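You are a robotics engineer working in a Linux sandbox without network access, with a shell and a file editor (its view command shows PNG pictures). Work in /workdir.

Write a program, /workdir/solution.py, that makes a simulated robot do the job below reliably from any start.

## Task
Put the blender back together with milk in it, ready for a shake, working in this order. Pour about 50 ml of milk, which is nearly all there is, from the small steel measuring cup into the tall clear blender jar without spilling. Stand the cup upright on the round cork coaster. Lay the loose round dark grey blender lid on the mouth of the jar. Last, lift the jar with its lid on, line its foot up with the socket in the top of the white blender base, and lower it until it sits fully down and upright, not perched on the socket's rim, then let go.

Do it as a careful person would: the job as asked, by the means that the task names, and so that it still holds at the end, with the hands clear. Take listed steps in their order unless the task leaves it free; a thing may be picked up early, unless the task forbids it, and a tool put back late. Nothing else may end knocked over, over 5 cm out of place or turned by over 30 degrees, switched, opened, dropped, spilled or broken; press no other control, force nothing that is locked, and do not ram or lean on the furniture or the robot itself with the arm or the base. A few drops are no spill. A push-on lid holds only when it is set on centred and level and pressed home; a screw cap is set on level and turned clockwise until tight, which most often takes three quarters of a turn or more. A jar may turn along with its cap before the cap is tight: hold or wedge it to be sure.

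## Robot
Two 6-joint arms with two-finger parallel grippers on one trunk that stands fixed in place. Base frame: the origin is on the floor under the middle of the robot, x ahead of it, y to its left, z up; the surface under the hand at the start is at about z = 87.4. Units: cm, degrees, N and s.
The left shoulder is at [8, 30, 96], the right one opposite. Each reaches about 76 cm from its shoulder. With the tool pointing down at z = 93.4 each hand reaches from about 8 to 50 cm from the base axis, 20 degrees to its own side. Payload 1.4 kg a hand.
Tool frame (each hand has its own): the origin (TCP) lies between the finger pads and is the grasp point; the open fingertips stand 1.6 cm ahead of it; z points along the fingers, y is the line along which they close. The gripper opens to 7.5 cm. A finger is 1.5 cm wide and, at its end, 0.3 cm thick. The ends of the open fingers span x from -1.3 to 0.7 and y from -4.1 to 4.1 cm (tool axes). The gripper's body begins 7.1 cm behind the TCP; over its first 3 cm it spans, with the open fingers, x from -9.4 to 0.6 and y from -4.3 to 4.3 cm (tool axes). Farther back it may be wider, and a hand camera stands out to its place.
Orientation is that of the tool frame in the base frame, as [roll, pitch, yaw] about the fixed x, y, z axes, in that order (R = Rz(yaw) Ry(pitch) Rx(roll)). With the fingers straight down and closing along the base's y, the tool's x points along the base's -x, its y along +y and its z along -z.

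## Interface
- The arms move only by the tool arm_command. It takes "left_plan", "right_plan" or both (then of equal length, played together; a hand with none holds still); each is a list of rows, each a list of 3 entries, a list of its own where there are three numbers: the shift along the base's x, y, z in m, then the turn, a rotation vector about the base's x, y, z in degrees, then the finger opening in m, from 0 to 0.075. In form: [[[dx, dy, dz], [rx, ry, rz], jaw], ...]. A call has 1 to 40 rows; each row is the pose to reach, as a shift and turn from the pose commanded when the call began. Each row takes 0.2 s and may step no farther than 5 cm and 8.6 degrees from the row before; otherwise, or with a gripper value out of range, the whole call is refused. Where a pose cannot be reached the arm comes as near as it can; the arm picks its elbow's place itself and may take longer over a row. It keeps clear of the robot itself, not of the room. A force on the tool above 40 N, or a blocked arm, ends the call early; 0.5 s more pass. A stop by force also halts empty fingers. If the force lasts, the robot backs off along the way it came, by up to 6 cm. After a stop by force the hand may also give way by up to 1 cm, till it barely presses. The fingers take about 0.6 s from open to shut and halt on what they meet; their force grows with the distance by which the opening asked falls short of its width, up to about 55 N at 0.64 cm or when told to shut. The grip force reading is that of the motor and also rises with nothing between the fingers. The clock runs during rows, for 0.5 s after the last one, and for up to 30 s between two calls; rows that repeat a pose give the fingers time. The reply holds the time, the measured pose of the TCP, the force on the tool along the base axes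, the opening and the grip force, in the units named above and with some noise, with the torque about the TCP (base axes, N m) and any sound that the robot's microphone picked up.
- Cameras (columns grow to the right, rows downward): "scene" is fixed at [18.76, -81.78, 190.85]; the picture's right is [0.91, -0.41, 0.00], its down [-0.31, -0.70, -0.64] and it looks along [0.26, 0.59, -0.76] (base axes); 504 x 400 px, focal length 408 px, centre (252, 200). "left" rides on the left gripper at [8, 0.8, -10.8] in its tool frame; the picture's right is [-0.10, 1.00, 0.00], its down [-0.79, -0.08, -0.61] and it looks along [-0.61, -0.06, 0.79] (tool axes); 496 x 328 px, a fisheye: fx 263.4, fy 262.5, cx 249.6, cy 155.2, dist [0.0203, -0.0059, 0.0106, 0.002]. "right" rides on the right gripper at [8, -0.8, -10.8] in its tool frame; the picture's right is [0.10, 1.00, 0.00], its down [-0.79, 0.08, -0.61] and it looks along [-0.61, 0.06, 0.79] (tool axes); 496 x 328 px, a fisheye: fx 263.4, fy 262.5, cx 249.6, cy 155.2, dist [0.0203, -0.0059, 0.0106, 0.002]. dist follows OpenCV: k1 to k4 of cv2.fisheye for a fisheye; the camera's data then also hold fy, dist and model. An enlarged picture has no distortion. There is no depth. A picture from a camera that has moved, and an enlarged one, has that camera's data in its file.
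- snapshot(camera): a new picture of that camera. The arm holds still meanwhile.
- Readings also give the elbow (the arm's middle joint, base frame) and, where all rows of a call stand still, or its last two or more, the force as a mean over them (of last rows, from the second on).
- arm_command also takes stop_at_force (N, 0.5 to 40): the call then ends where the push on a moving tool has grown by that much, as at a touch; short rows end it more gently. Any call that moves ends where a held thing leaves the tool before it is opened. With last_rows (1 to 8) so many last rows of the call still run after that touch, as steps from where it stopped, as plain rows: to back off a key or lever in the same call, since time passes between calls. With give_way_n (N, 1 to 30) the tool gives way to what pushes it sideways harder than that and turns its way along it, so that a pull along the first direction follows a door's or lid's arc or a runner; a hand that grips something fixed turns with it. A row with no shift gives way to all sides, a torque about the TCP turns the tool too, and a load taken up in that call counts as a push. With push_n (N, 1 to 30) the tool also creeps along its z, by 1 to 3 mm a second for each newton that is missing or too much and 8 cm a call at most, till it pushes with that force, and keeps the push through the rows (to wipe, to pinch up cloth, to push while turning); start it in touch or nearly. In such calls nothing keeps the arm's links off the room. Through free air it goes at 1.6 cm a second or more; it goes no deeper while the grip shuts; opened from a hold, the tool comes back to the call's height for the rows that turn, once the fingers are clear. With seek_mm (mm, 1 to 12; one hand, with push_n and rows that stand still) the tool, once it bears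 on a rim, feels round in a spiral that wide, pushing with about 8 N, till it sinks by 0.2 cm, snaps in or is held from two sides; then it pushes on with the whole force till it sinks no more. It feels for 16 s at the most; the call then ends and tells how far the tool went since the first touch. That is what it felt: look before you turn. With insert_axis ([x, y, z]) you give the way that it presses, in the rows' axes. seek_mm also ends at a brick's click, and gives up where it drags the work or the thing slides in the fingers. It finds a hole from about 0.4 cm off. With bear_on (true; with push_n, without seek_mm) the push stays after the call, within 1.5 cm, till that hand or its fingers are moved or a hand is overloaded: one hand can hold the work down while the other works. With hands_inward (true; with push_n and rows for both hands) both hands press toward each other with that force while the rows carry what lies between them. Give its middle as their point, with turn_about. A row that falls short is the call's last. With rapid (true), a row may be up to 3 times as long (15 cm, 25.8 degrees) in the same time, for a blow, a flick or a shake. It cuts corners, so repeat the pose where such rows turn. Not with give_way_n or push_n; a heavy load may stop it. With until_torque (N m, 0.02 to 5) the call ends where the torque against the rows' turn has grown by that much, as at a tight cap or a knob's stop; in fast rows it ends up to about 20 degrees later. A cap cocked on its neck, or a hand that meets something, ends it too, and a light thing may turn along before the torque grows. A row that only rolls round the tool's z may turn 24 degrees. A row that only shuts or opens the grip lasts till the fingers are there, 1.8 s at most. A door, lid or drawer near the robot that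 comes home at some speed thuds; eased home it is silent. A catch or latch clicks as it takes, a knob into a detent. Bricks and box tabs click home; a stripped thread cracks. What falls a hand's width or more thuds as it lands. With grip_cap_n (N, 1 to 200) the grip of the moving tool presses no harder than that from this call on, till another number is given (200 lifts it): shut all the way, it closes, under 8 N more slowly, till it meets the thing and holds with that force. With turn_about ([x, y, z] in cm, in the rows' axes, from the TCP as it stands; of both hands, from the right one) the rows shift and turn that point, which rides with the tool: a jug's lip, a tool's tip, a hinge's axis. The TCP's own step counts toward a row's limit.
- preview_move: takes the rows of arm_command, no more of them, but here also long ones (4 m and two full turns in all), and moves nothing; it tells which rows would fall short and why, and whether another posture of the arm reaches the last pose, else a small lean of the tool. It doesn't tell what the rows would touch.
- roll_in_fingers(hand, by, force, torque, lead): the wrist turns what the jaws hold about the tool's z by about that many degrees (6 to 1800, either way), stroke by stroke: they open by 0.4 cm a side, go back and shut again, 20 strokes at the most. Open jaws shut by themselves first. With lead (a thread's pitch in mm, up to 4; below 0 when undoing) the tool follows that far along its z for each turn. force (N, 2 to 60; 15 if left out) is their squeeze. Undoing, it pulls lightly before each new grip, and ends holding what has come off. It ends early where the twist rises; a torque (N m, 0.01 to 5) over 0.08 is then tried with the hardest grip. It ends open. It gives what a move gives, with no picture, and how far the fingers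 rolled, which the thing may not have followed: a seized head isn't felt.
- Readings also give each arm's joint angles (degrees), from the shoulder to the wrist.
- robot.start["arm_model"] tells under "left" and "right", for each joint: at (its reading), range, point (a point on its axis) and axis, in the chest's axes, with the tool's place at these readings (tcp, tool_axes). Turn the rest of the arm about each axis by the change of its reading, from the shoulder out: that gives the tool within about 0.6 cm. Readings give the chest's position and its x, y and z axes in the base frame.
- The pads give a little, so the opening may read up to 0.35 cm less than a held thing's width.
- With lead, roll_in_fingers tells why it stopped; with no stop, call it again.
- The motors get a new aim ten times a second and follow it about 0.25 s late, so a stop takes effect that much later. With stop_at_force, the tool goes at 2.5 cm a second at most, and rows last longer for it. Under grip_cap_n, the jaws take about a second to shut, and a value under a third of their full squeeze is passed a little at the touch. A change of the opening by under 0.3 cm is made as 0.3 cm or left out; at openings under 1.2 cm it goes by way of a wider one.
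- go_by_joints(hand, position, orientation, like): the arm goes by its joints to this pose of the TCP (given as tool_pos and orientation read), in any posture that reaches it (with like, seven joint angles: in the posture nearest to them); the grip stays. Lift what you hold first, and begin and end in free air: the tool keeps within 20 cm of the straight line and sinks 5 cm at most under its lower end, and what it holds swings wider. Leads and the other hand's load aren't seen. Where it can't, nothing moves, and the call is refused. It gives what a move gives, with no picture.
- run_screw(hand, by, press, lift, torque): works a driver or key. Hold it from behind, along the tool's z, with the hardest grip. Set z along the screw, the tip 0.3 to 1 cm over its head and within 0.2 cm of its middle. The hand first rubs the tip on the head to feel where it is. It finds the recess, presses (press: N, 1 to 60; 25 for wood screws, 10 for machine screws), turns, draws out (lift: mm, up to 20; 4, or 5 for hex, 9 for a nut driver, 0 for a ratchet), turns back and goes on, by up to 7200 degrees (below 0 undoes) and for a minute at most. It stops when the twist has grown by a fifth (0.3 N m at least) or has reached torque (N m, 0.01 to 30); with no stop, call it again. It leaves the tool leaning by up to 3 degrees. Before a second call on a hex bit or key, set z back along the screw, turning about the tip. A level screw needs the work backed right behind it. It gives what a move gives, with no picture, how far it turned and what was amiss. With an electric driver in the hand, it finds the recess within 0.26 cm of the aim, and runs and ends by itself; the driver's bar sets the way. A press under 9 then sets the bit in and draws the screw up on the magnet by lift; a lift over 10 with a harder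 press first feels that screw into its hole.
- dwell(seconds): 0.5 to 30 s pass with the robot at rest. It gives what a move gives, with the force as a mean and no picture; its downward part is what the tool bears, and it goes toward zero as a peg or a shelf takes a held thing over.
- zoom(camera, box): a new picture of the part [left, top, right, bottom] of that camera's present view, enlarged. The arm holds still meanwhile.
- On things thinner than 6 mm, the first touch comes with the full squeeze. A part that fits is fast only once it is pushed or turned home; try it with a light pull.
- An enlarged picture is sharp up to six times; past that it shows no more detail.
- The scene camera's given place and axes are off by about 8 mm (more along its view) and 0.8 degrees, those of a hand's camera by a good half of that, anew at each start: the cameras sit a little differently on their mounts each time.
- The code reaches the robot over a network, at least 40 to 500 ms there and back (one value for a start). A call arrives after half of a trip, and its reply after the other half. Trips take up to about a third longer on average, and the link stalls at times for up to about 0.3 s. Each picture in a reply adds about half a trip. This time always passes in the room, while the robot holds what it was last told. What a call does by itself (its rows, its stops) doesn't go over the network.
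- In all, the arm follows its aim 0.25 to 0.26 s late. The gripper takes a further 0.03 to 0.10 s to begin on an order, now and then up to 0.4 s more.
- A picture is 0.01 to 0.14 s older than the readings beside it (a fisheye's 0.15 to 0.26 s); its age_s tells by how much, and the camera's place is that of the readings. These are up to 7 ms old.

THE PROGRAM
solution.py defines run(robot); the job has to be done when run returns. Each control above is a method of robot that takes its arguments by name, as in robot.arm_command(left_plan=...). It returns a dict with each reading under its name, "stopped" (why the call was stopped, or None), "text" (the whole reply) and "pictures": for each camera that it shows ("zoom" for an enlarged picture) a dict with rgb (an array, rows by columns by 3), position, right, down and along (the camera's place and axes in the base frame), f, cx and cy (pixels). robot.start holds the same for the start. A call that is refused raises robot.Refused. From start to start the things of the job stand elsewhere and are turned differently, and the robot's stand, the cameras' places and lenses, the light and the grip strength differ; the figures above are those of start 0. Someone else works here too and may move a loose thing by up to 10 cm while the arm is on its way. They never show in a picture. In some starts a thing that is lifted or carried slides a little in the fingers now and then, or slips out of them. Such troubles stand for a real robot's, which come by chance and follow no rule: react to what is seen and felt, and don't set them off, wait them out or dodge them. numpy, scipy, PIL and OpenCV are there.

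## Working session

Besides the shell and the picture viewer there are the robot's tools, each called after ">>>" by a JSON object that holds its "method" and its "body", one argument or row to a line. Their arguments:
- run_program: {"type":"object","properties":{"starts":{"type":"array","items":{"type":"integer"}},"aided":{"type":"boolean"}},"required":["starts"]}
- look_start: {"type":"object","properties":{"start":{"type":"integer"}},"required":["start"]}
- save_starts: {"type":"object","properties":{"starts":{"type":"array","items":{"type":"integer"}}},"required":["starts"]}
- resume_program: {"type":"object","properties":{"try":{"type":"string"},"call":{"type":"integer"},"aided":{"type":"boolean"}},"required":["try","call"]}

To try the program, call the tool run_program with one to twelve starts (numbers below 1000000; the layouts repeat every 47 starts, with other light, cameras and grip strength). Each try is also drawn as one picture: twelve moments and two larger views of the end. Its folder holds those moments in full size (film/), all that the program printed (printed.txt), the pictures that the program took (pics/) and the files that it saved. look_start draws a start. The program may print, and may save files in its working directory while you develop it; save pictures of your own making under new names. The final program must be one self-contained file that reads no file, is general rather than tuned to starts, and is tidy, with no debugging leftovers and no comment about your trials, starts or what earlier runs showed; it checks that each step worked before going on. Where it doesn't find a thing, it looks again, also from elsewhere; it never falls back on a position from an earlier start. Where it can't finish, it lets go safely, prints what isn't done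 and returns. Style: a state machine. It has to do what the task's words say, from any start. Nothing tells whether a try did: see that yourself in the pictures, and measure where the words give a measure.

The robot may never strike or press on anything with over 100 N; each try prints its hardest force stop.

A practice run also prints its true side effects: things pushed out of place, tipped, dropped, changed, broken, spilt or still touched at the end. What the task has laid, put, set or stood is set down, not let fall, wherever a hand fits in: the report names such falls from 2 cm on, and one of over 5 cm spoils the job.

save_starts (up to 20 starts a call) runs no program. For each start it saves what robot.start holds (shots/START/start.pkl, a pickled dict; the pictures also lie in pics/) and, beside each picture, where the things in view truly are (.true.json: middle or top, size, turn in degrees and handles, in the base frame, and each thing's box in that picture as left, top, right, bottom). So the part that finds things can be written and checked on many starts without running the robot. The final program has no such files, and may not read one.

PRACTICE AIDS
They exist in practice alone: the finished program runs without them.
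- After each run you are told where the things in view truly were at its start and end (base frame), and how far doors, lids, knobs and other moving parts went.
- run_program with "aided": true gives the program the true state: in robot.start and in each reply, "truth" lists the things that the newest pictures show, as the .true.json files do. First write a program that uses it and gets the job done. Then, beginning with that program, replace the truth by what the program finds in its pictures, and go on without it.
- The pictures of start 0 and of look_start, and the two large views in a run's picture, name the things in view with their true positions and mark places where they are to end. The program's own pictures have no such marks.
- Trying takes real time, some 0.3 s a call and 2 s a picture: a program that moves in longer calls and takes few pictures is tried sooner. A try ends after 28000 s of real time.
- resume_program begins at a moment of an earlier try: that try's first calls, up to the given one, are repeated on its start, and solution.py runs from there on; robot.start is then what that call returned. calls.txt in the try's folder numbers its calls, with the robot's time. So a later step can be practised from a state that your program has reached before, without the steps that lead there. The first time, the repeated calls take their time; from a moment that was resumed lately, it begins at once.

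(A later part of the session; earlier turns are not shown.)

>>> {"method": "run_program", "body": {
  "starts": [470,471,472,473,474,475,476,477,478,479,480,481],
  "aided": true
}}

```text
start 470: the program ran to its end; ended at 656 s after 397 calls; force stops 0; side effects: none; picture: runs/054_start470/film.png
truly, at the start (base frame, cm): measuring cup middle [49.5, -33.8, 94.0], turned -173.0 degrees; blender jar middle [48.7, -6.2, 102.4], turned -117.0 degrees; cork coaster middle [45.2, 15.9, 91.6], turned -55.0 degrees; blender jar lid middle [50.0, -50.0, 93.5], turned -180.0 degrees; blender base jar seat top [76.5, -26.5, 104.9], turned -80.0 degrees; knotted salt sachet middle [47.5, 38.5, 95.5], turned 180.0 degrees; crumpled freezer bag middle [57.0, 54.0, 93.1], turned 180.0 degrees; coffee carafe middle [46.1, -86.3, 104.2], turned 138.0 degrees; aluminium dutch pot middle [-7.3, -76.5, 97.7], turned -155.0 degrees; small cutting board middle [56.0, 58.5, 91.6], turned -180.0 degrees; aluminium dutch pot lid middle [-7.3, -76.5, 104.8], turned -155.0 degrees; corner cupboard door middle [25.3, -69.9, 48.7], turned to 0.0 degrees (shut 0.0, open 100.0); pot cupboard right door middle [39.9, 27.1, 48.7], turned to 0.0 degrees (shut 0.0, open 100.0)
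truly, at the end (base frame, cm): measuring cup middle [41.8, 13.6, 94.5], turned -146.0 degrees; blender jar middle [74.5, -24.6, 115.9], turned -46.0 degrees; cork coaster middle [45.2, 15.9, 91.6], turned -55.0 degrees; blender jar lid middle [76.4, -26.5, 128.4], turned -42.0 degrees; blender base jar seat top [76.5, -26.5, 104.9], turned -80.0 degrees; aluminium dutch pot middle [-7.3, -76.5, 97.7], turned -155.0 degrees; aluminium dutch pot lid middle [-7.3, -76.5, 104.8], turned -155.0 degrees
truly, parts that move: corner cupboard door turns from 0 (shut) to 100 (open) degrees: 0 at the start, 0 to 0 on the way, 0 at the end; pot cupboard right door turns from 0 (shut) to 100 (open) degrees: 0 at the start, 0 to 0 on the way, 0 at the end; kettle switch turns from 0 (shut) to 14 (open) degrees: 0 at the start, 0 to 0 on the way, 0 at the end; blender base dial turns from 0 (shut) to 140 (open) degrees: 0 at the start, 0 to 0 on the way, 0 at the end; kettle lid turns from 0 (shut) to 82 (open) degrees: -0 at the start, -0 to -0 on the way, -0 at the end; toaster cancel button slides from 0 (shut) to 2 (open) mm: -0 at the start, -0 to -0 on the way, -0 at the end; toaster browning dial turns from 0 (shut) to 250 (open) degrees: 100 at the start, 100 to 100 on the way, 100 at the end; breakfast top drawer slides from 0 (shut) to 400 (open) mm: 0 at the start, 0 to 0 on the way, 0 at the end
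calibrate: the jar has moved
About 59 of 63 ml are in the jar.
The blender is ready.

start 471: the program ran to its end; ended at 623 s after 395 calls; force stops 0; side effects: none; picture: runs/054_start471/film.png
truly, at the start (base frame, cm): measuring cup middle [50.4, -29.4, 94.0], turned -177.0 degrees; blender jar middle [54.6, -15.0, 102.4], turned 180.0 degrees; cork coaster middle [43.8, 11.4, 91.6], turned 110.0 degrees; blender jar lid middle [50.0, -55.0, 93.5], turned -180.0 degrees; blender base jar seat top [76.5, -31.5, 104.9], turned -80.0 degrees; knotted salt sachet middle [47.5, 33.5, 95.5], turned 180.0 degrees; crumpled freezer bag middle [57.0, 49.0, 93.1], turned 180.0 degrees; small cutting board middle [56.0, 53.5, 91.6], turned -180.0 degrees; breakfast top drawer middle [57.8, -16.7, 70.4], slid to 0.0 (shut 0.0, open 40.0); blender base dial middle [66.7, -33.2, 98.4], turned to 0.0 degrees (shut 0.0, open 140.0); pot cupboard right door middle [39.9, 22.1, 48.7], turned to 0.0 degrees (shut 0.0, open 100.0); kettle switch middle [69.4, -46.0, 95.2], turned to 0.0 degrees (shut 0.0, open 14.0)
truly, at the end (base frame, cm): measuring cup middle [40.2, 10.7, 94.5], turned -161.0 degrees; blender jar middle [74.5, -33.4, 115.9], turned 45.0 degrees; cork coaster middle [43.9, 11.6, 91.6], turned 109.0 degrees; blender jar lid middle [76.3, -31.5, 128.4], turned -151.0 degrees; blender base jar seat top [76.5, -31.5, 104.9], turned -80.0 degrees; knotted salt sachet middle [47.5, 33.5, 95.5], turned 180.0 degrees; aluminium dutch pot lid middle [-7.3, -81.5, 104.8], turned -155.0 degrees; aluminium dutch pot middle [-7.3, -81.5, 97.7], turned -155.0 degrees; small cutting board middle [56.0, 53.5, 91.6], turned -180.0 degrees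; crumpled freezer bag middle [57.0, 49.0, 93.1], turned 180.0 degrees
truly, parts that move: breakfast top drawer slides from 0 (shut) to 400 (open) mm: 0 at the start, 0 to 0 on the way, 0 at the end; blender base dial turns from 0 (shut) to 140 (open) degrees: 0 at the start, 0 to 0 on the way, 0 at the end; pot cupboard right door turns from 0 (shut) to 100 (open) degrees: 0 at the start, 0 to 0 on the way, 0 at the end; kettle switch turns from 0 (shut) to 14 (open) degrees: 0 at the start, 0 to 0 on the way, 0 at the end; coffee maker brew button slides from 0 (shut) to 3 (open) mm: -0 at the start, -0 to -0 on the way, -0 at the end; kettle lid turns from 0 (shut) to 82 (open) degrees: -0 at the start, -0 to -0 on the way, -0 at the end; toaster browning dial turns from 0 (shut) to 250 (open) degrees: 100 at the start, 100 to 100 on the way, 100 at the end; toaster lever slides from 0 (shut) to 74 (open) mm: -0 at the start, -0 to -0 on the way, -0 at the end
About 52 of 67 ml are in the jar.
place_jar: the jar has moved
The blender is ready.

start 472: the program ran to its end; ended at 534 s after 382 calls; force stops 0; side effects: none; picture: runs/054_start472/film.png
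truly, at the start (base frame, cm): measuring cup middle [43.0, -24.0, 94.0], turned 155.0 degrees; blender jar middle [51.0, -0.4, 102.4], turned 87.0 degrees; cork coaster middle [50.4, 17.3, 91.6], turned 156.0 degrees; blender jar lid middle [50.0, -40.0, 93.5], turned -180.0 degrees; blender base jar seat top [76.5, -16.5, 104.9], turned -80.0 degrees; knotted salt sachet middle [47.5, 48.5, 95.5], turned 180.0 degrees; blender base dial middle [66.7, -18.2, 98.4], turned to 0.0 degrees (shut 0.0, open 140.0); kettle switch middle [69.4, -31.0, 95.2], turned to 0.0 degrees (shut 0.0, open 14.0); pot cupboard right door middle [39.9, 37.1, 48.7], turned to 0.0 degrees (shut 0.0, open 100.0); broccoli floret middle [70.2, 20.8, 100.8], turned -107.0 degrees; broccoli floret middle [68.3, 15.1, 101.3], turned -31.0 degrees; broccoli floret middle [68.2, 18.7, 105.2], turned -104.0 degrees; breakfast top drawer middle [57.8, -1.7, 70.4], slid to 0.0 (shut 0.0, open 40.0); crumpled freezer bag middle [57.0, 64.0, 93.1], turned 180.0 degrees; broccoli floret middle [71.4, 13.5, 96.0], turned -87.0 degrees; broccoli floret middle [70.0, 10.7, 98.8], turned 165.0 degrees
truly, at the end (base frame, cm): measuring cup middle [46.7, 16.6, 94.5], turned -166.0 degrees; blender jar middle [74.6, -18.1, 115.9], turned 44.0 degrees; cork coaster middle [50.8, 17.6, 91.6], turned 157.0 degrees; blender jar lid middle [76.5, -16.3, 128.4], turned -105.0 degrees; aluminium dutch pot lid middle [-7.3, -66.5, 104.8], turned -155.0 degrees; aluminium dutch pot middle [-7.3, -66.5, 97.7], turned -155.0 degrees; coffee maker brew button middle [41.0, -70.0, 118.6], slid to -0.0 (shut 0.0, open 0.3); coffee carafe middle [46.1, -76.3, 104.2], turned 138.0 degrees
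truly, parts that move: blender base dial turns from 0 (shut) to 140 (open) degrees: 0 at the start, 0 to 0 on the way, 0 at the end; kettle switch turns from 0 (shut) to 14 (open) degrees: 0 at the start, 0 to 0 on the way, 0 at the end; pot cupboard right door turns from 0 (shut) to 100 (open) degrees: 0 at the start, 0 to 0 on the way, 0 at the end; breakfast top drawer slides from 0 (shut) to 400 (open) mm: 0 at the start, 0 to 0 on the way, 0 at the end; coffee maker brew button slides from 0 (shut) to 3 (open) mm: -0 at the start, -0 to -0 on the way, -0 at the end; kettle lid turns from 0 (shut) to 82 (open) degrees: -0 at the start, -0 to -0 on the way, -0 at the end; toaster cancel button slides from 0 (shut) to 2 (open) mm: -0 at the start, -0 to -0 on the way, -0 at the end; toaster browning dial turns from 0 (shut) to 250 (open) degrees: 100 at the start, 100 to 100 on the way, 100 at the end
About 62 of 64 ml are in the jar.
The blender is ready.

start 473: the program ran to its end; ended at 583 s after 454 calls; force stops 0; side effects: none; picture: runs/054_start473/film.png
truly, at the start (base frame, cm): measuring cup middle [50.4, -25.2, 94.0], turned 1.0 degrees; blender jar middle [46.8, -2.9, 102.4], turned -39.0 degrees; cork coaster middle [53.5, 19.0, 91.6], turned 54.0 degrees; blender jar lid middle [50.0, -40.0, 93.5], turned -180.0 degrees; blender base jar seat top [76.5, -16.5, 104.9], turned -80.0 degrees; knotted salt sachet middle [47.5, 48.5, 95.5], turned 180.0 degrees; blender base dial middle [66.7, -18.2, 98.4], turned to 0.0 degrees (shut 0.0, open 140.0); kettle switch middle [69.4, -31.0, 95.2], turned to 0.0 degrees (shut 0.0, open 14.0); pot cupboard right door middle [39.9, 37.1, 48.7], turned to 0.0 degrees (shut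 0.0, open 100.0); broccoli floret middle [68.2, 18.7, 105.2], turned -104.0 degrees; broccoli floret middle [68.3, 15.1, 101.3], turned -31.0 degrees; broccoli floret middle [70.7, 17.2, 97.1], turned 115.0 degrees; crumpled freezer bag middle [57.0, 64.0, 93.1], turned 180.0 degrees; breakfast top drawer middle [57.8, -1.7, 70.4], slid to 0.0 (shut 0.0, open 40.0); broccoli floret middle [71.4, 13.5, 96.0], turned -87.0 degrees
truly, at the end (base frame, cm): measuring cup middle [51.1, 16.9, 94.5], turned -136.0 degrees; blender jar middle [74.5, -14.6, 115.9], turned -45.0 degrees; cork coaster middle [53.8, 19.5, 91.6], turned 53.0 degrees; blender jar lid middle [76.3, -16.5, 128.4], turned -65.0 degrees; aluminium dutch pot lid middle [-7.3, -66.5, 104.8], turned -155.0 degrees; aluminium dutch pot middle [-7.3, -66.5, 97.7], turned -155.0 degrees; knotted salt sachet middle [47.5, 48.5, 95.5], turned 180.0 degrees; coffee maker brew button middle [41.0, -70.0, 118.6], slid to -0.0 (shut 0.0, open 0.3); coffee carafe middle [46.1, -76.3, 104.2], turned 138.0 degrees
truly, parts that move: blender base dial turns from 0 (shut) to 140 (open) degrees: 0 at the start, 0 to 0 on the way, 0 at the end; kettle switch turns from 0 (shut) to 14 (open) degrees: 0 at the start, 0 to 0 on the way, 0 at the end; pot cupboard right door turns from 0 (shut) to 100 (open) degrees: 0 at the start, 0 to 0 on the way, 0 at the end; breakfast top drawer slides from 0 (shut) to 400 (open) mm: 0 at the start, 0 to 0 on the way, 0 at the end; kettle lid turns from 0 (shut) to 82 (open) degrees: -0 at the start, -0 to -0 on the way, -0 at the end; toaster cancel button slides from 0 (shut) to 2 (open) mm: -0 at the start, -0 to -0 on the way, -0 at the end; toaster browning dial turns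 from 0 (shut) to 250 (open) degrees: 100 at the start, 100 to 100 on the way, 100 at the end; coffee maker brew button slides from 0 (shut) to 3 (open) mm: -0 at the start, -0 to -0 on the way, -0 at the end
calibrate: the jar has moved
take_cup: the cup has slid in the fingers
About 55 of 65 ml are in the jar.
The blender is ready.

start 474: the program ran to its end; ended at 593 s after 422 calls; force stops 0; side effects: none; picture: runs/054_start474/film.png
truly, at the start (base frame, cm): measuring cup middle [51.2, -21.0, 94.0], turned -3.0 degrees; blender jar middle [50.9, -1.4, 102.4], turned 88.0 degrees; cork coaster middle [49.8, 24.1, 91.6], turned 127.0 degrees; blender jar lid middle [50.0, -40.0, 93.5], turned -180.0 degrees; blender base jar seat top [76.5, -16.5, 104.9], turned -80.0 degrees; knotted salt sachet middle [47.5, 48.5, 95.5], turned 180.0 degrees; blender base dial middle [66.7, -18.2, 98.4], turned to 0.0 degrees (shut 0.0, open 140.0); kettle switch middle [69.4, -31.0, 95.2], turned to 0.0 degrees (shut 0.0, open 14.0); pot cupboard right door middle [39.9, 37.1, 48.7], turned to 0.0 degrees (shut 0.0, open 100.0); broccoli floret middle [68.2, 18.7, 105.2], turned -104.0 degrees; broccoli floret middle [70.2, 20.8, 100.8], turned -107.0 degrees; broccoli floret middle [68.3, 15.1, 101.3], turned -31.0 degrees; breakfast top drawer middle [57.8, -1.7, 70.4], slid to 0.0 (shut 0.0, open 40.0); crumpled freezer bag middle [57.0, 64.0, 93.1], turned 180.0 degrees; broccoli floret middle [70.0, 10.7, 98.8], turned 165.0 degrees
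truly, at the end (base frame, cm): measuring cup middle [46.8, 21.1, 94.5], turned -136.0 degrees; blender jar middle [75.0, -18.7, 115.9], turned 59.0 degrees; cork coaster middle [50.1, 24.2, 91.6], turned 127.0 degrees; blender jar lid middle [76.4, -16.4, 128.4], turned -165.0 degrees; aluminium dutch pot lid middle [-7.3, -66.5, 104.8], turned -155.0 degrees; aluminium dutch pot middle [-7.3, -66.5, 97.7], turned -155.0 degrees; coffee carafe middle [46.1, -76.3, 104.2], turned 138.0 degrees
truly, parts that move: blender base dial turns from 0 (shut) to 140 (open) degrees: 0 at the start, 0 to 0 on the way, 0 at the end; kettle switch turns from 0 (shut) to 14 (open) degrees: 0 at the start, 0 to 0 on the way, 0 at the end; pot cupboard right door turns from 0 (shut) to 100 (open) degrees: 0 at the start, 0 to 0 on the way, 0 at the end; breakfast top drawer slides from 0 (shut) to 400 (open) mm: 0 at the start, 0 to 0 on the way, 0 at the end; coffee maker brew button slides from 0 (shut) to 3 (open) mm: -0 at the start, -0 to -0 on the way, -0 at the end; kettle lid turns from 0 (shut) to 82 (open) degrees: -0 at the start, -0 to -0 on the way, -0 at the end; toaster cancel button slides from 0 (shut) to 2 (open) mm: -0 at the start, -0 to -0 on the way, -0 at the end; toaster browning dial turns from 0 (shut) to 250 (open) degrees: 100 at the start, 100 to 100 on the way, 100 at the end
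About 52 of 67 ml are in the jar.
place_jar: the jar has slid in the fingers
The blender is ready.

start 475: the program ran to its end; ended at 625 s after 438 calls; force stops 0; side effects: none; picture: runs/054_start475/film.png
truly, at the start (base frame, cm): measuring cup middle [51.0, -33.7, 94.0], turned -6.0 degrees; blender jar middle [46.4, -11.7, 102.4], turned 156.0 degrees; cork coaster middle [52.4, 6.8, 91.6], turned -90.0 degrees; blender jar lid middle [50.0, -50.0, 93.5], turned -180.0 degrees; blender base jar seat top [76.5, -26.5, 104.9], turned -80.0 degrees; knotted salt sachet middle [47.5, 38.5, 95.5], turned 180.0 degrees; crumpled freezer bag middle [57.0, 54.0, 93.1], turned 180.0 degrees; coffee carafe middle [46.1, -86.3, 104.2], turned 138.0 degrees; small cutting board middle [56.0, 58.5, 91.6], turned -180.0 degrees; coffee maker brew button middle [41.0, -80.0, 118.6], slid to -0.0 (shut 0.0, open 0.3); corner cupboard door middle [25.3, -69.9, 48.7], turned to 0.0 degrees (shut 0.0, open 100.0); pot cupboard right door middle [39.9, 27.1, 48.7], turned to 0.0 degrees (shut 0.0, open 100.0)
truly, at the end (base frame, cm): measuring cup middle [48.6, 7.4, 94.5], turned 179.0 degrees; blender jar middle [74.6, -28.2, 115.9], turned 45.0 degrees; cork coaster middle [52.6, 7.0, 91.6], turned -91.0 degrees; blender jar lid middle [76.4, -26.3, 128.4], turned 73.0 degrees; blender base jar seat top [76.5, -26.5, 104.9], turned -80.0 degrees; knotted salt sachet middle [47.5, 38.5, 95.5], turned 180.0 degrees; aluminium dutch pot lid middle [-7.3, -76.5, 104.8], turned -155.0 degrees; aluminium dutch pot middle [-7.3, -76.5, 97.7], turned -155.0 degrees
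truly, parts that move: coffee maker brew button slides from 0 (shut) to 3 (open) mm: -0 at the start, -0 to -0 on the way, -0 at the end; corner cupboard door turns from 0 (shut) to 100 (open) degrees: 0 at the start, 0 to 0 on the way, 0 at the end; pot cupboard right door turns from 0 (shut) to 100 (open) degrees: 0 at the start, 0 to 0 on the way, 0 at the end; blender base dial turns from 0 (shut) to 140 (open) degrees: 0 at the start, 0 to 0 on the way, 0 at the end; kettle switch turns from 0 (shut) to 14 (open) degrees: 0 at the start, 0 to 0 on the way, 0 at the end; kettle lid turns from 0 (shut) to 82 (open) degrees: -0 at the start, -0 to -0 on the way, -0 at the end; breakfast top drawer slides from 0 (shut) to 400 (open) mm: 0 at the start, 0 to 0 on the way, 0 at the end; toaster browning dial turns from 0 (shut) to 250 (open) degrees: 100 at the start, 100 to 100 on the way, 100 at the end
take_cup: stopped in row 5 (right hand): the held thing left the tool; the commanded pose is now the measured one
pour: the cup has slid in the fingers
About 48 of 67 ml are in the jar.
The blender is ready.

start 476: the program ran to its end; ended at 649 s after 438 calls; force stops 0; side effects: none; picture: runs/054_start476/film.png
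truly, at the start (base frame, cm): measuring cup middle [44.5, -17.5, 94.0], turned 174.0 degrees; blender jar middle [47.5, -0.5, 102.4], turned -18.0 degrees; cork coaster middle [49.8, 19.6, 91.6], turned 93.0 degrees; blender jar lid middle [50.0, -40.0, 93.5], turned -180.0 degrees; blender base jar seat top [76.5, -16.5, 104.9], turned -80.0 degrees; knotted salt sachet middle [47.5, 48.5, 95.5], turned 180.0 degrees; blender base dial middle [66.7, -18.2, 98.4], turned to 0.0 degrees (shut 0.0, open 140.0); kettle switch middle [69.4, -31.0, 95.2], turned to 0.0 degrees (shut 0.0, open 14.0); pot cupboard right door middle [39.9, 37.1, 48.7], turned to 0.0 degrees (shut 0.0, open 100.0); broccoli floret middle [68.2, 18.7, 105.2], turned -104.0 degrees; broccoli floret middle [68.3, 15.1, 101.3], turned -31.0 degrees; crumpled freezer bag middle [57.0, 64.0, 93.1], turned 180.0 degrees; breakfast top drawer middle [57.8, -1.7, 70.4], slid to 0.0 (shut 0.0, open 40.0); broccoli floret middle [71.4, 13.5, 96.0], turned -87.0 degrees
truly, at the end (base frame, cm): measuring cup middle [46.6, 18.3, 94.5], turned -150.0 degrees; blender jar middle [74.6, -14.7, 115.9], turned -46.0 degrees; cork coaster middle [50.1, 19.9, 91.6], turned 93.0 degrees; blender jar lid middle [76.4, -16.6, 128.4], turned 178.0 degrees; aluminium dutch pot lid middle [-7.3, -66.5, 104.8], turned -155.0 degrees; aluminium dutch pot middle [-7.3, -66.5, 97.7], turned -155.0 degrees; knotted salt sachet middle [47.5, 48.5, 95.5], turned 180.0 degrees; coffee maker brew button middle [41.0, -70.0, 118.6], slid to -0.0 (shut 0.0, open 0.3); coffee carafe middle [46.1, -76.3, 104.2], turned 138.0 degrees
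truly, parts that move: blender base dial turns from 0 (shut) to 140 (open) degrees: 0 at the start, 0 to 0 on the way, 0 at the end; kettle switch turns from 0 (shut) to 14 (open) degrees: 0 at the start, 0 to 0 on the way, 0 at the end; pot cupboard right door turns from 0 (shut) to 100 (open) degrees: 0 at the start, 0 to 0 on the way, 0 at the end; breakfast top drawer slides from 0 (shut) to 400 (open) mm: 0 at the start, 0 to 0 on the way, 0 at the end; coffee maker brew button slides from 0 (shut) to 3 (open) mm: -0 at the start, -0 to -0 on the way, -0 at the end; kettle lid turns from 0 (shut) to 82 (open) degrees: -0 at the start, -0 to -0 on the way, -0 at the end; toaster cancel button slides from 0 (shut) to 2 (open) mm: -0 at the start, -0 to -0 on the way, -0 at the end; toaster browning dial turns from 0 (shut) to 250 (open) degrees: 100 at the start, 100 to 100 on the way, 100 at the end
About 52 of 67 ml are in the jar.
The blender is ready.

start 477: the program ran to its end; ended at 562 s after 384 calls; force stops 0; side effects: none; picture: runs/054_start477/film.png
truly, at the start (base frame, cm): measuring cup middle [41.9, -29.7, 94.0], turned 168.0 degrees; blender jar middle [44.4, -7.5, 102.4], turned 73.0 degrees; cork coaster middle [44.3, 15.3, 91.6], turned 87.0 degrees; blender jar lid middle [45.0, -45.0, 93.5], turned -180.0 degrees; blender base jar seat top [71.5, -21.5, 104.9], turned -80.0 degrees; knotted salt sachet middle [42.5, 43.5, 95.5], turned 180.0 degrees; broccoli floret middle [63.2, 13.7, 105.2], turned -104.0 degrees; broccoli floret middle [65.2, 15.8, 100.8], turned -107.0 degrees; crumpled freezer bag middle [52.0, 59.0, 93.1], turned 180.0 degrees; broccoli floret middle [63.3, 10.1, 101.3], turned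 -31.0 degrees; coffee carafe middle [41.1, -81.3, 104.2], turned 138.0 degrees; broccoli floret middle [69.1, 16.6, 102.7], turned 177.0 degrees; broccoli floret middle [67.5, 11.4, 103.8], turned 90.0 degrees; small cutting board middle [51.0, 63.5, 91.6], turned -180.0 degrees; broccoli floret middle [65.0, 5.7, 98.8], turned 165.0 degrees; broccoli floret middle [70.7, 18.2, 98.1], turned 49.0 degrees
truly, at the end (base frame, cm): measuring cup middle [41.3, 13.7, 94.5], turned -151.0 degrees; blender jar middle [69.8, -23.4, 115.9], turned 45.0 degrees; cork coaster middle [44.6, 15.7, 91.6], turned 86.0 degrees; blender jar lid middle [71.6, -21.6, 128.4], turned -180.0 degrees; blender base jar seat top [71.5, -21.5, 104.9], turned -80.0 degrees; aluminium dutch pot lid middle [-12.3, -71.5, 104.8], turned -155.0 degrees; aluminium dutch pot middle [-12.3, -71.5, 97.7], turned -155.0 degrees; coffee maker brew button middle [36.0, -75.0, 118.6], slid to -0.0 (shut 0.0, open 0.3)
truly, parts that move: kettle switch turns from 0 (shut) to 14 (open) degrees: 0 at the start, 0 to 0 on the way, 0 at the end; coffee maker brew button slides from 0 (shut) to 3 (open) mm: -0 at the start, -0 to -0 on the way, -0 at the end; blender base dial turns from 0 (shut) to 140 (open) degrees: 0 at the start, 0 to 0 on the way, 0 at the end; kettle lid turns from 0 (shut) to 82 (open) degrees: -0 at the start, -0 to -0 on the way, -0 at the end; toaster cancel button slides from 0 (shut) to 2 (open) mm: -0 at the start, -0 to -0 on the way, -0 at the end; breakfast top drawer slides from 0 (shut) to 400 (open) mm: 0 at the start, 0 to 0 on the way, 0 at the end; toaster browning dial turns from 0 (shut) to 250 (open) degrees: 100 at the start, 100 to 100 on the way, 100 at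 the end; toaster lever slides from 0 (shut) to 74 (open) mm: -0 at the start, -0 to -0 on the way, -0 at the end
About 60 of 63 ml are in the jar.
The blender is ready.

start 478: the program ran to its end; ended at 2548 s after 2010 calls; force stops 0; side effects: none; picture: runs/054_start478/film.png
truly, at the start (base frame, cm): measuring cup middle [48.3, -18.3, 94.0], turned 7.0 degrees; blender jar middle [54.6, 0.0, 102.4], turned 180.0 degrees; cork coaster middle [49.2, 25.1, 91.6], turned -172.0 degrees; blender jar lid middle [50.0, -40.0, 93.5], turned -180.0 degrees; blender base jar seat top [76.5, -16.5, 104.9], turned -80.0 degrees; knotted salt sachet middle [47.5, 48.5, 95.5], turned 180.0 degrees; blender base dial middle [66.7, -18.2, 98.4], turned to 0.0 degrees (shut 0.0, open 140.0); kettle switch middle [69.4, -31.0, 95.2], turned to 0.0 degrees (shut 0.0, open 14.0); pot cupboard right door middle [39.9, 37.1, 48.7], turned to 0.0 degrees (shut 0.0, open 100.0); broccoli floret middle [70.2, 20.8, 100.8], turned -107.0 degrees; broccoli floret middle [68.2, 18.7, 105.2], turned -104.0 degrees; broccoli floret middle [68.3, 15.1, 101.3], turned -31.0 degrees; crumpled freezer bag middle [57.0, 64.0, 93.1], turned 180.0 degrees; breakfast top drawer middle [57.8, -1.7, 70.4], slid to 0.0 (shut 0.0, open 40.0); broccoli floret middle [71.4, 13.5, 96.0], turned -87.0 degrees
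truly, at the end (base frame, cm): measuring cup middle [48.3, -18.3, 94.0], turned 7.0 degrees; blender jar middle [54.6, 0.0, 102.4], turned 180.0 degrees; cork coaster middle [49.2, 25.1, 91.6], turned -172.0 degrees; blender jar lid middle [50.0, -40.0, 93.5], turned -180.0 degrees; aluminium dutch pot lid middle [-7.3, -66.5, 104.8], turned -155.0 degrees; aluminium dutch pot middle [-7.3, -66.5, 97.7], turned -155.0 degrees; knotted salt sachet middle [47.5, 48.5, 95.5], turned 180.0 degrees; coffee maker brew button middle [41.0, -70.0, 118.6], slid to -0.0 (shut 0.0, open 0.3)
truly, parts that move: blender base dial turns from 0 (shut) to 140 (open) degrees: 0 at the start, 0 to 0 on the way, 0 at the end; kettle switch turns from 0 (shut) to 14 (open) degrees: 0 at the start, 0 to 0 on the way, 0 at the end; pot cupboard right door turns from 0 (shut) to 100 (open) degrees: 0 at the start, 0 to 0 on the way, 0 at the end; breakfast top drawer slides from 0 (shut) to 400 (open) mm: 0 at the start, 0 to 0 on the way, 0 at the end; coffee maker brew button slides from 0 (shut) to 3 (open) mm: -0 at the start, -0 to -0 on the way, -0 at the end; coffee maker lid turns from 0 (shut) to 100 (open) degrees: -0 at the start, -0 to -0 on the way, -0 at the end; toaster cancel button slides from 0 (shut) to 2 (open) mm: -0 at the start, -0 to -0 on the way, -0 at the end; kettle lid turns from 0 (shut) to 82 (open) degrees: -0 at the start, -0 to -0 on the way, -0 at the end
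calibrate: the lid is not to be found
calibrate: the lid has moved
recover: the lid is not to be found
calibrate: the lid is not to be found
calibrate: the lid is not to be found
calibrate: the lid is not to be found
calibrate: the lid is not to be found
calibrate: the lid has moved
recover: the lid has moved
recover: the lid is not to be found
calibrate: the lid has moved
recover: the lid has moved
recover: the lid is not to be found
calibrate: the lid is not to be found
calibrate: the lid has moved
recover: the lid has moved
recover: the lid is not to be found
calibrate: the lid has moved
recover: the lid has moved
recover: the lid has moved
recover: the lid has moved
recover: the lid is not to be found
calibrate: the lid is not to be found
calibrate: the lid is not to be found
Not done: pour the milk; stand the cup on the coaster; lay the lid on the jar; seat the jar in the base

start 479: the program ran to its end; ended at 574 s after 382 calls; force stops 0; side effects: none; picture: runs/054_start479/film.png
truly, at the start (base frame, cm): measuring cup middle [42.9, -26.9, 94.0], turned 40.0 degrees; blender jar middle [39.7, -6.4, 102.4], turned -16.0 degrees; cork coaster middle [36.6, 18.7, 91.6], turned 131.0 degrees; blender jar lid middle [45.0, -45.0, 93.5], turned -180.0 degrees; blender base jar seat top [71.5, -21.5, 104.9], turned -80.0 degrees; knotted salt sachet middle [42.5, 43.5, 95.5], turned 180.0 degrees; broccoli floret middle [63.2, 13.7, 105.2], turned -104.0 degrees; crumpled freezer bag middle [52.0, 59.0, 93.1], turned 180.0 degrees; broccoli floret middle [63.3, 10.1, 101.3], turned -31.0 degrees; coffee carafe middle [41.1, -81.3, 104.2], turned 138.0 degrees; broccoli floret middle [69.1, 16.6, 102.7], turned 177.0 degrees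; small cutting board middle [51.0, 63.5, 91.6], turned -180.0 degrees; broccoli floret middle [67.5, 11.4, 103.8], turned 90.0 degrees; broccoli floret middle [65.0, 5.7, 98.8], turned 165.0 degrees; broccoli floret middle [66.2, 6.6, 103.2], turned -129.0 degrees; kettle switch middle [64.4, -36.0, 95.2], turned to 0.0 degrees (shut 0.0, open 14.0)
truly, at the end (base frame, cm): measuring cup middle [34.7, 22.3, 94.5], turned 119.0 degrees; blender jar middle [69.6, -19.6, 115.9], turned -45.0 degrees; cork coaster middle [36.6, 18.6, 91.6], turned 131.0 degrees; blender jar lid middle [71.4, -21.4, 128.4], turned -102.0 degrees; blender base jar seat top [71.5, -21.5, 104.9], turned -80.0 degrees; knotted salt sachet middle [42.5, 43.5, 95.5], turned 180.0 degrees; aluminium dutch pot lid middle [-12.3, -71.5, 104.8], turned -155.0 degrees; aluminium dutch pot middle [-12.3, -71.5, 97.7], turned -155.0 degrees; crumpled freezer bag middle [52.0, 59.0, 93.1], turned 180.0 degrees; small cutting board middle [51.0, 63.5, 91.6], turned -180.0 degrees
truly, parts that move: kettle switch turns from 0 (shut) to 14 (open) degrees: 0 at the start, 0 to 0 on the way, 0 at the end; blender base dial turns from 0 (shut) to 140 (open) degrees: 0 at the start, 0 to 0 on the way, 0 at the end; coffee maker brew button slides from 0 (shut) to 3 (open) mm: -0 at the start, -0 to -0 on the way, -0 at the end; kettle lid turns from 0 (shut) to 82 (open) degrees: -0 at the start, -0 to -0 on the way, -0 at the end; toaster cancel button slides from 0 (shut) to 2 (open) mm: -0 at the start, -0 to -0 on the way, -0 at the end; toaster browning dial turns from 0 (shut) to 250 (open) degrees: 100 at the start, 100 to 100 on the way, 100 at the end; breakfast top drawer slides from 0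 (shut) to 400 (open) mm: 0 at the start, 0 to 0 on the way, 0 at the end; toaster lever slides from 0 (shut) to 74 (open) mm: -0 at the start, -0 to -0 on the way, -0 at the end
About 52 of 67 ml are in the jar.
The blender is ready.

start 480: the program ran to its end; ended at 683 s after 461 calls; force stops 0; side effects: none; picture: runs/054_start480/film.png
truly, at the start (base frame, cm): measuring cup middle [51.5, -31.9, 94.0], turned 34.0 degrees; blender jar middle [46.8, -11.0, 102.4], turned -13.0 degrees; cork coaster middle [48.7, 12.3, 91.6], turned 179.0 degrees; blender jar lid middle [50.0, -50.0, 93.5], turned -180.0 degrees; blender base jar seat top [76.5, -26.5, 104.9], turned -80.0 degrees; knotted salt sachet middle [47.5, 38.5, 95.5], turned 180.0 degrees; crumpled freezer bag middle [57.0, 54.0, 93.1], turned 180.0 degrees; coffee carafe middle [46.1, -86.3, 104.2], turned 138.0 degrees; small cutting board middle [56.0, 58.5, 91.6], turned -180.0 degrees; coffee maker brew button middle [41.0, -80.0, 118.6], slid to -0.0 (shut 0.0, open 0.3); corner cupboard door middle [25.3, -69.9, 48.7], turned to 0.0 degrees (shut 0.0, open 100.0); pot cupboard right door middle [39.9, 27.1, 48.7], turned to 0.0 degrees (shut 0.0, open 100.0)
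truly, at the end (base frame, cm): measuring cup middle [45.0, 11.5, 94.5], turned -167.0 degrees; blender jar middle [74.6, -24.7, 115.9], turned -45.0 degrees; cork coaster middle [48.8, 12.4, 91.6], turned 179.0 degrees; blender jar lid middle [76.5, -26.6, 128.4], turned -74.0 degrees; blender base jar seat top [76.5, -26.5, 104.9], turned -80.0 degrees; knotted salt sachet middle [47.5, 38.5, 95.5], turned 180.0 degrees; aluminium dutch pot lid middle [-7.3, -76.5, 104.8], turned -155.0 degrees; aluminium dutch pot middle [-7.3, -76.5, 97.7], turned -155.0 degrees
truly, parts that move: coffee maker brew button slides from 0 (shut) to 3 (open) mm: -0 at the start, -0 to -0 on the way, -0 at the end; corner cupboard door turns from 0 (shut) to 100 (open) degrees: 0 at the start, 0 to 0 on the way, 0 at the end; pot cupboard right door turns from 0 (shut) to 100 (open) degrees: 0 at the start, 0 to 0 on the way, 0 at the end; blender base dial turns from 0 (shut) to 140 (open) degrees: 0 at the start, 0 to 0 on the way, 0 at the end; kettle switch turns from 0 (shut) to 14 (open) degrees: 0 at the start, 0 to 0 on the way, 0 at the end; kettle lid turns from 0 (shut) to 82 (open) degrees: -0 at the start, -0 to -0 on the way, -0 at the end; breakfast top drawer slides from 0 (shut) to 400 (open) mm: 0 at the start, 0 to 0 on the way, 0 at the end; toaster browning dial turns from 0 (shut) to 250 (open) degrees: 100 at the start, 100 to 100 on the way, 100 at the end
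stand_cup: the cup has slid in the fingers
About 48 of 67 ml are in the jar.
The blender is ready.

start 481: the program ran to its end; ended at 532 s after 380 calls; force stops 0; side effects: none; picture: runs/054_start481/film.png
truly, at the start (base frame, cm): measuring cup middle [48.9, -18.0, 94.0], turned -156.0 degrees; blender jar middle [46.4, 1.3, 102.4], turned -21.0 degrees; cork coaster middle [47.6, 19.4, 91.6], turned 26.0 degrees; blender jar lid middle [50.0, -40.0, 93.5], turned -180.0 degrees; blender base jar seat top [76.5, -16.5, 104.9], turned -80.0 degrees; knotted salt sachet middle [47.5, 48.5, 95.5], turned 180.0 degrees; blender base dial middle [66.7, -18.2, 98.4], turned to 0.0 degrees (shut 0.0, open 140.0); kettle switch middle [69.4, -31.0, 95.2], turned to 0.0 degrees (shut 0.0, open 14.0); pot cupboard right door middle [39.9, 37.1, 48.7], turned to 0.0 degrees (shut 0.0, open 100.0); broccoli floret middle [68.2, 18.7, 105.2], turned -104.0 degrees; broccoli floret middle [70.2, 20.8, 100.8], turned -107.0 degrees; broccoli floret middle [68.3, 15.1, 101.3], turned -31.0 degrees; broccoli floret middle [70.7, 17.2, 97.1], turned 115.0 degrees; breakfast top drawer middle [57.8, -1.7, 70.4], slid to 0.0 (shut 0.0, open 40.0); crumpled freezer bag middle [57.0, 64.0, 93.1], turned 180.0 degrees
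truly, at the end (base frame, cm): measuring cup middle [44.4, 17.5, 94.5], turned -150.0 degrees; blender jar middle [74.1, -15.1, 115.9], turned -29.0 degrees; cork coaster middle [47.9, 19.8, 91.6], turned 26.0 degrees; blender jar lid middle [76.4, -16.4, 128.4], turned -75.0 degrees; aluminium dutch pot lid middle [-7.3, -66.5, 104.8], turned -155.0 degrees; aluminium dutch pot middle [-7.3, -66.5, 97.7], turned -155.0 degrees; coffee maker brew button middle [41.0, -70.0, 118.6], slid to -0.0 (shut 0.0, open 0.3)
truly, parts that move: blender base dial turns from 0 (shut) to 140 (open) degrees: 0 at the start, 0 to 0 on the way, 0 at the end; kettle switch turns from 0 (shut) to 14 (open) degrees: 0 at the start, 0 to 0 on the way, 0 at the end; pot cupboard right door turns from 0 (shut) to 100 (open) degrees: 0 at the start, 0 to 0 on the way, 0 at the end; breakfast top drawer slides from 0 (shut) to 400 (open) mm: 0 at the start, 0 to 0 on the way, 0 at the end; coffee maker brew button slides from 0 (shut) to 3 (open) mm: -0 at the start, -0 to -0 on the way, -0 at the end; kettle lid turns from 0 (shut) to 82 (open) degrees: -0 at the start, -0 to -0 on the way, -0 at the end; toaster cancel button slides from 0 (shut) to 2 (open) mm: -0 at the start, -0 to -0 on the way, -0 at the end; toaster browning dial turns from 0 (shut) to 250 (open) degrees: 100 at the start, 100 to 100 on the way, 100 at the end
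About 50 of 67 ml are in the jar.
The blender is ready.
```

```bash
cd /workdir; ls; ls runs | tail -30; wc -l src/*.py; cp -r src dev/src_054; cut -c1-200 runs/054_start478/log.txt | head -60
```

```text
__pycache__
dev
pics
runs
shots
solution.py
src
start0
049_start35
049_start36
049_start37
050_start30
051_start21
051_start33
051_start36
051_start37
051_start39
051_start40
051_start41
051_start42
051_start43
051_start44
051_start45
051_start46
052_start33
053_start33
054_start470
054_start471
054_start472
054_start473
054_start474
054_start475
054_start476
054_start477
054_start478
054_start479
054_start480
054_start481
  122 src/p10_geometry.py
   92 src/p20_arm.py
  124 src/p30_room.py
   77 src/p40_routes.py
  167 src/p45_body.py
  137 src/p50_camera.py
   32 src/p55_calibration.py
  225 src/p60_outlines.py
  196 src/p65_plans.py
  258 src/p70_senses.py
  234 src/p80_hands.py
  282 src/p90_job.py
 1946 total
   0 #0 == survey real 0 cpu 0 pics 0
  12 #11 fit base (77.59,-20.02,91.40 h0.0 t0.0) d [-0.26  0.23] sure 1.32 [0.48] TRUE [76.5, -16.5, 104.9] y-80.0 tNone z0 L0
  12 #11 == calibrate real 18 cpu 3 pics 5
  12 #15 fit jar (52.25,-2.64,91.40 h0.4 t0.0) d [-0.02  0.15] sure 1.71 [0.46] [0.47] TRUE [54.6, 0.0, 102.4] y180.0 t0 z91.4 L1
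  12 #19 fit cup (44.31,-22.32,91.40 h7.7 t0.0) d [-0.01 -0.  ] sure 1.51 [0.66] [0.45] TRUE [48.3, -18.3, 94.0] y7.0 t0 z91.4 L2
  12 #23 fit lid (50.56,-44.01,91.40 h0.0 t0.0) d [-0.05  0.34] sure 0.83 [0.35] TRUE [50.0, -40.0, 93.5] y-180.0 t0 z91.4 L3
  12 #24 fit lid (46.49,-44.55,91.40 h0.0 t0.0) d [ 0.32 -0.82] sure 0.46 [0.19] TRUE [50.0, -40.0, 93.5] y-180.0 t0 z91.4 L4
  12 #25 fit lid (44.77,-41.04,91.40 h0.0 t0.0) d [-0.18  0.65] sure 0.38 [0.16] TRUE [50.0, -40.0, 93.5] y-180.0 t0 z91.4 L5
  65 #30 fit lid (47.60,-39.06,91.40 h0.0 t0.0) d [-3.01  5.29] sure 0.97 [0.41] TRUE [50.0, -40.0, 93.5] y-180.0 t0 z91.4 L6
  65 #33 fit lid (47.46,-39.13,91.40 h0.0 t0.0) d [-0.14 -0.07] sure 0.79 [0.33] TRUE [50.0, -40.0, 93.5] y-180.0 t0 z91.4 L7
  78 #40 fit lid (49.05,-38.05,91.40 h0.0 t0.0) d [-1.56  6.3 ] sure 0.90 [0.38] TRUE [50.0, -40.0, 93.5] y-180.0 t0 z91.4 L8
  78 #43 fit lid (49.17,-38.05,91.40 h0.0 t0.0) d [0.13 0.  ] sure 0.77 [0.32] TRUE [50.0, -40.0, 93.5] y-180.0 t0 z91.4 L9
  91 #50 fit lid (46.86,-39.16,91.40 h0.0 t0.0) d [-1.14  5.84] sure 0.86 [0.36] TRUE [50.0, -40.0, 93.5] y-180.0 t0 z91.4 L10
  91 #53 fit lid (46.71,-39.17,91.40 h0.0 t0.0) d [-0.15 -0.01] sure 0.77 [0.32] TRUE [50.0, -40.0, 93.5] y-180.0 t0 z91.4 L11
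 105 #60 fit lid (50.33,-40.34,91.40 h0.0 t0.0) d [2.33 4.66] sure 0.99 [0.41] TRUE [50.0, -40.0, 93.5] y-180.0 t0 z91.4 L12
 105 #63 fit lid (50.39,-40.48,91.40 h0.0 t0.0) d [ 0.06 -0.14] sure 0.80 [0.34] TRUE [50.0, -40.0, 93.5] y-180.0 t0 z91.4 L13
 120 #70 fit lid (46.61,-35.32,91.40 h0.0 t0.0) d [ -1.39 -10.32] sure 0.43 [0.18] TRUE [50.0, -40.0, 93.5] y-180.0 t0 z91.4 L14
 130 #77 fit lid (58.07,-33.46,91.40 h0.0 t0.0) d [10.07 -8.46] sure 0.50 [0.21] TRUE [50.0, -40.0, 93.5] y-180.0 t0 z91.4 L15
 142 #84 fit lid (50.67,-4.19,91.40 h0.0 t0.0) d [2.67 0.81] sure 0.58 [0.25] TRUE [50.0, -40.0, 93.5] y-180.0 t0 z91.4 L16
 152 #91 fit lid (49.75,-16.25,91.40 h0.0 t0.0) d [  1.75 -11.25] sure 0.42 [0.18] TRUE [50.0, -40.0, 93.5] y-180.0 t0 z91.4 L17
 161 #98 fit lid (49.08,5.56,91.40 h0.0 t0.0) d [ 1.08 -9.44] sure 0.48 [0.2] TRUE [50.0, -40.0, 93.5] y-180.0 t0 z91.4 L18
 172 #105 fit lid (49.11,22.61,91.40 h0.0 t0.0) d [1.11 7.61] sure 0.50 [0.21] TRUE [50.0, -40.0, 93.5] y-180.0 t0 z91.4 L19
 178 #107 PRINT calibrate: the lid is not to be found
 178 #107 == recover real 398 cpu 70 pics 81
 178 #108 == calibrate real 399 cpu 70 pics 82
 178 #109 refine jar True (52.24,-2.71,91.40 h0.4 t0.0) d [-0.01 -0.07  0.  ] [0.47] TRUE [54.6, 0.0, 102.4] y180.0 t0 z91.4 L20
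 178 #110 refine cup True (44.31,-22.26,91.40 h7.3 t0.0) d [-0.    0.05  0.  ] [0.67] TRUE [48.3, -18.3, 94.0] y7.0 t0 z91.4 L21
 178 #114 fit lid (50.50,-43.81,91.40 h0.0 t0.0) d [-0.1   0.55] sure 0.87 [0.37] TRUE [50.0, -40.0, 93.5] y-180.0 t0 z91.4 L22
 178 #115 fit lid (46.49,-44.56,91.40 h0.0 t0.0) d [ 0.31 -0.73] sure 0.46 [0.19] TRUE [50.0, -40.0, 93.5] y-180.0 t0 z91.4 L23
 178 #116 fit lid (56.97,-59.03,91.40 h0.0 t0.0) d [-0.11  0.03] sure 0.30 [0.12] TRUE [50.0, -40.0, 93.5] y-180.0 t0 z91.4 L24
 195 #121 fit lid (47.25,-39.37,91.40 h0.0 t0.0) d [-3.35  4.98] sure 0.85 [0.36] TRUE [50.0, -40.0, 93.5] y-180.0 t0 z91.4 L25
 195 #124 fit lid (47.04,-39.40,91.40 h0.0 t0.0) d [-0.2  -0.03] sure 0.78 [0.33] TRUE [50.0, -40.0, 93.5] y-180.0 t0 z91.4 L26
 210 #131 fit lid (50.45,-40.80,91.40 h0.0 t0.0) d [-0.14  3.56] sure 0.89 [0.37] TRUE [50.0, -40.0, 93.5] y-180.0 t0 z91.4 L27
 210 #134 fit lid (50.44,-40.79,91.40 h0.0 t0.0) d [-0.02  0.01] sure 0.66 [0.28] TRUE [50.0, -40.0, 93.5] y-180.0 t0 z91.4 L28
 225 #141 fit lid (49.12,-39.60,91.40 h0.0 t0.0) d [1.12 5.4 ] sure 1.50 [0.63] TRUE [50.0, -40.0, 93.5] y-180.0 t0 z91.4 L29
 225 #144 fit lid (49.16,-39.61,91.40 h0.0 t0.0) d [ 0.04 -0.02] sure 1.38 [0.58] TRUE [50.0, -40.0, 93.5] y-180.0 t0 z91.4 L30
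 225 #145 missing? lid [0.03 0.36] TRUE [50.0, -40.0, 93.5] y-180.0 t0 z91.4 L31
 225 #146 missing? lid [0.02 0.36] TRUE [50.0, -40.0, 93.5] y-180.0 t0 z91.4 L32
 225 #146 PRINT calibrate: the lid has moved
 225 #146 == recover real 497 cpu 91 pics 115
 225 #147 missing? lid [0.03 0.36] TRUE [50.0, -40.0, 93.5] y-180.0 t0 z91.4 L33
 225 #148 missing? lid [0.02 0.36] TRUE [50.0, -40.0, 93.5] y-180.0 t0 z91.4 L34
 225 #149 refine lid False (49.16,-39.61,91.40 h0.0 t0.0) d [0. 0. 0.] [0.05] TRUE [50.0, -40.0, 93.5] y-180.0 t0 z91.4 L35
 225 #150 fit lid (50.58,-44.33,91.40 h0.0 t0.0) d [ 1.42 -4.71] sure 1.16 [0.49] TRUE [50.0, -40.0, 93.5] y-180.0 t0 z91.4 L36
 225 #151 fit lid (50.62,-44.45,91.40 h0.0 t0.0) d [ 0.04 -0.12] sure 0.91 [0.38] TRUE [50.0, -40.0, 93.5] y-180.0 t0 z91.4 L37
 234 #154 refine lid False (49.16,-39.61,91.40 h0.0 t0.0) d [0. 0. 0.] [0.06] TRUE [50.0, -40.0, 93.5] y-180.0 t0 z91.4 L38
 234 #155 fit lid (50.59,-44.32,91.40 h0.0 t0.0) d [ 1.42 -4.71] sure 1.17 [0.49] TRUE [50.0, -40.0, 93.5] y-180.0 t0 z91.4 L39
 234 #156 fit lid (50.62,-44.45,91.40 h0.0 t0.0) d [ 0.03 -0.13] sure 0.91 [0.38] TRUE [50.0, -40.0, 93.5] y-180.0 t0 z91.4 L40
 234 #160 fit lid (50.56,-44.00,91.40 h0.0 t0.0) d [-0.04  0.35] sure 0.83 [0.35] TRUE [50.0, -40.0, 93.5] y-180.0 t0 z91.4 L41
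 234 #161 fit lid (46.49,-44.58,91.40 h0.0 t0.0) d [ 0.33 -0.83] sure 0.44 [0.19] TRUE [50.0, -40.0, 93.5] y-180.0 t0 z91.4 L42
 234 #162 fit lid (44.78,-41.03,91.40 h0.0 t0.0) d [-0.1  -0.03] sure 0.41 [0.17] TRUE [50.0, -40.0, 93.5] y-180.0 t0 z91.4 L43
 251 #167 fit lid (47.65,-39.17,91.40 h0.0 t0.0) d [-1.51  0.45] sure 1.06 [0.45] TRUE [50.0, -40.0, 93.5] y-180.0 t0 z91.4 L44
 251 #170 fit lid (47.55,-38.98,91.40 h0.0 t0.0) d [-0.1   0.19] sure 0.87 [0.37] TRUE [50.0, -40.0, 93.5] y-180.0 t0 z91.4 L45
 263 #177 fit lid (48.71,-37.89,91.40 h0.0 t0.0) d [-0.45  1.73] sure 0.83 [0.35] TRUE [50.0, -40.0, 93.5] y-180.0 t0 z91.4 L46
 263 #180 fit lid (48.89,-37.91,91.40 h0.0 t0.0) d [ 0.18 -0.02] sure 0.62 [0.26] TRUE [50.0, -40.0, 93.5] y-180.0 t0 z91.4 L47
 276 #187 fit lid (47.73,-39.37,91.40 h0.0 t0.0) d [-2.87  4.98] sure 1.07 [0.45] TRUE [50.0, -40.0, 93.5] y-180.0 t0 z91.4 L48
 276 #190 fit lid (47.58,-39.37,91.40 h0.0 t0.0) d [-0.15 -0.  ] sure 0.90 [0.38] TRUE [50.0, -40.0, 93.5] y-180.0 t0 z91.4 L49
 287 #197 fit lid (49.15,-38.44,91.40 h0.0 t0.0) d [-1.45  5.92] sure 0.90 [0.38] TRUE [50.0, -40.0, 93.5] y-180.0 t0 z91.4 L50
 287 #200 fit lid (49.33,-38.44,91.40 h0.0 t0.0) d [0.18 0.  ] sure 0.72 [0.3] TRUE [50.0, -40.0, 93.5] y-180.0 t0 z91.4 L51
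 298 #207 fit lid (47.71,-39.56,91.40 h0.0 t0.0) d [-0.29  5.44] sure 1.08 [0.45] TRUE [50.0, -40.0, 93.5] y-180.0 t0 z91.4 L52
```

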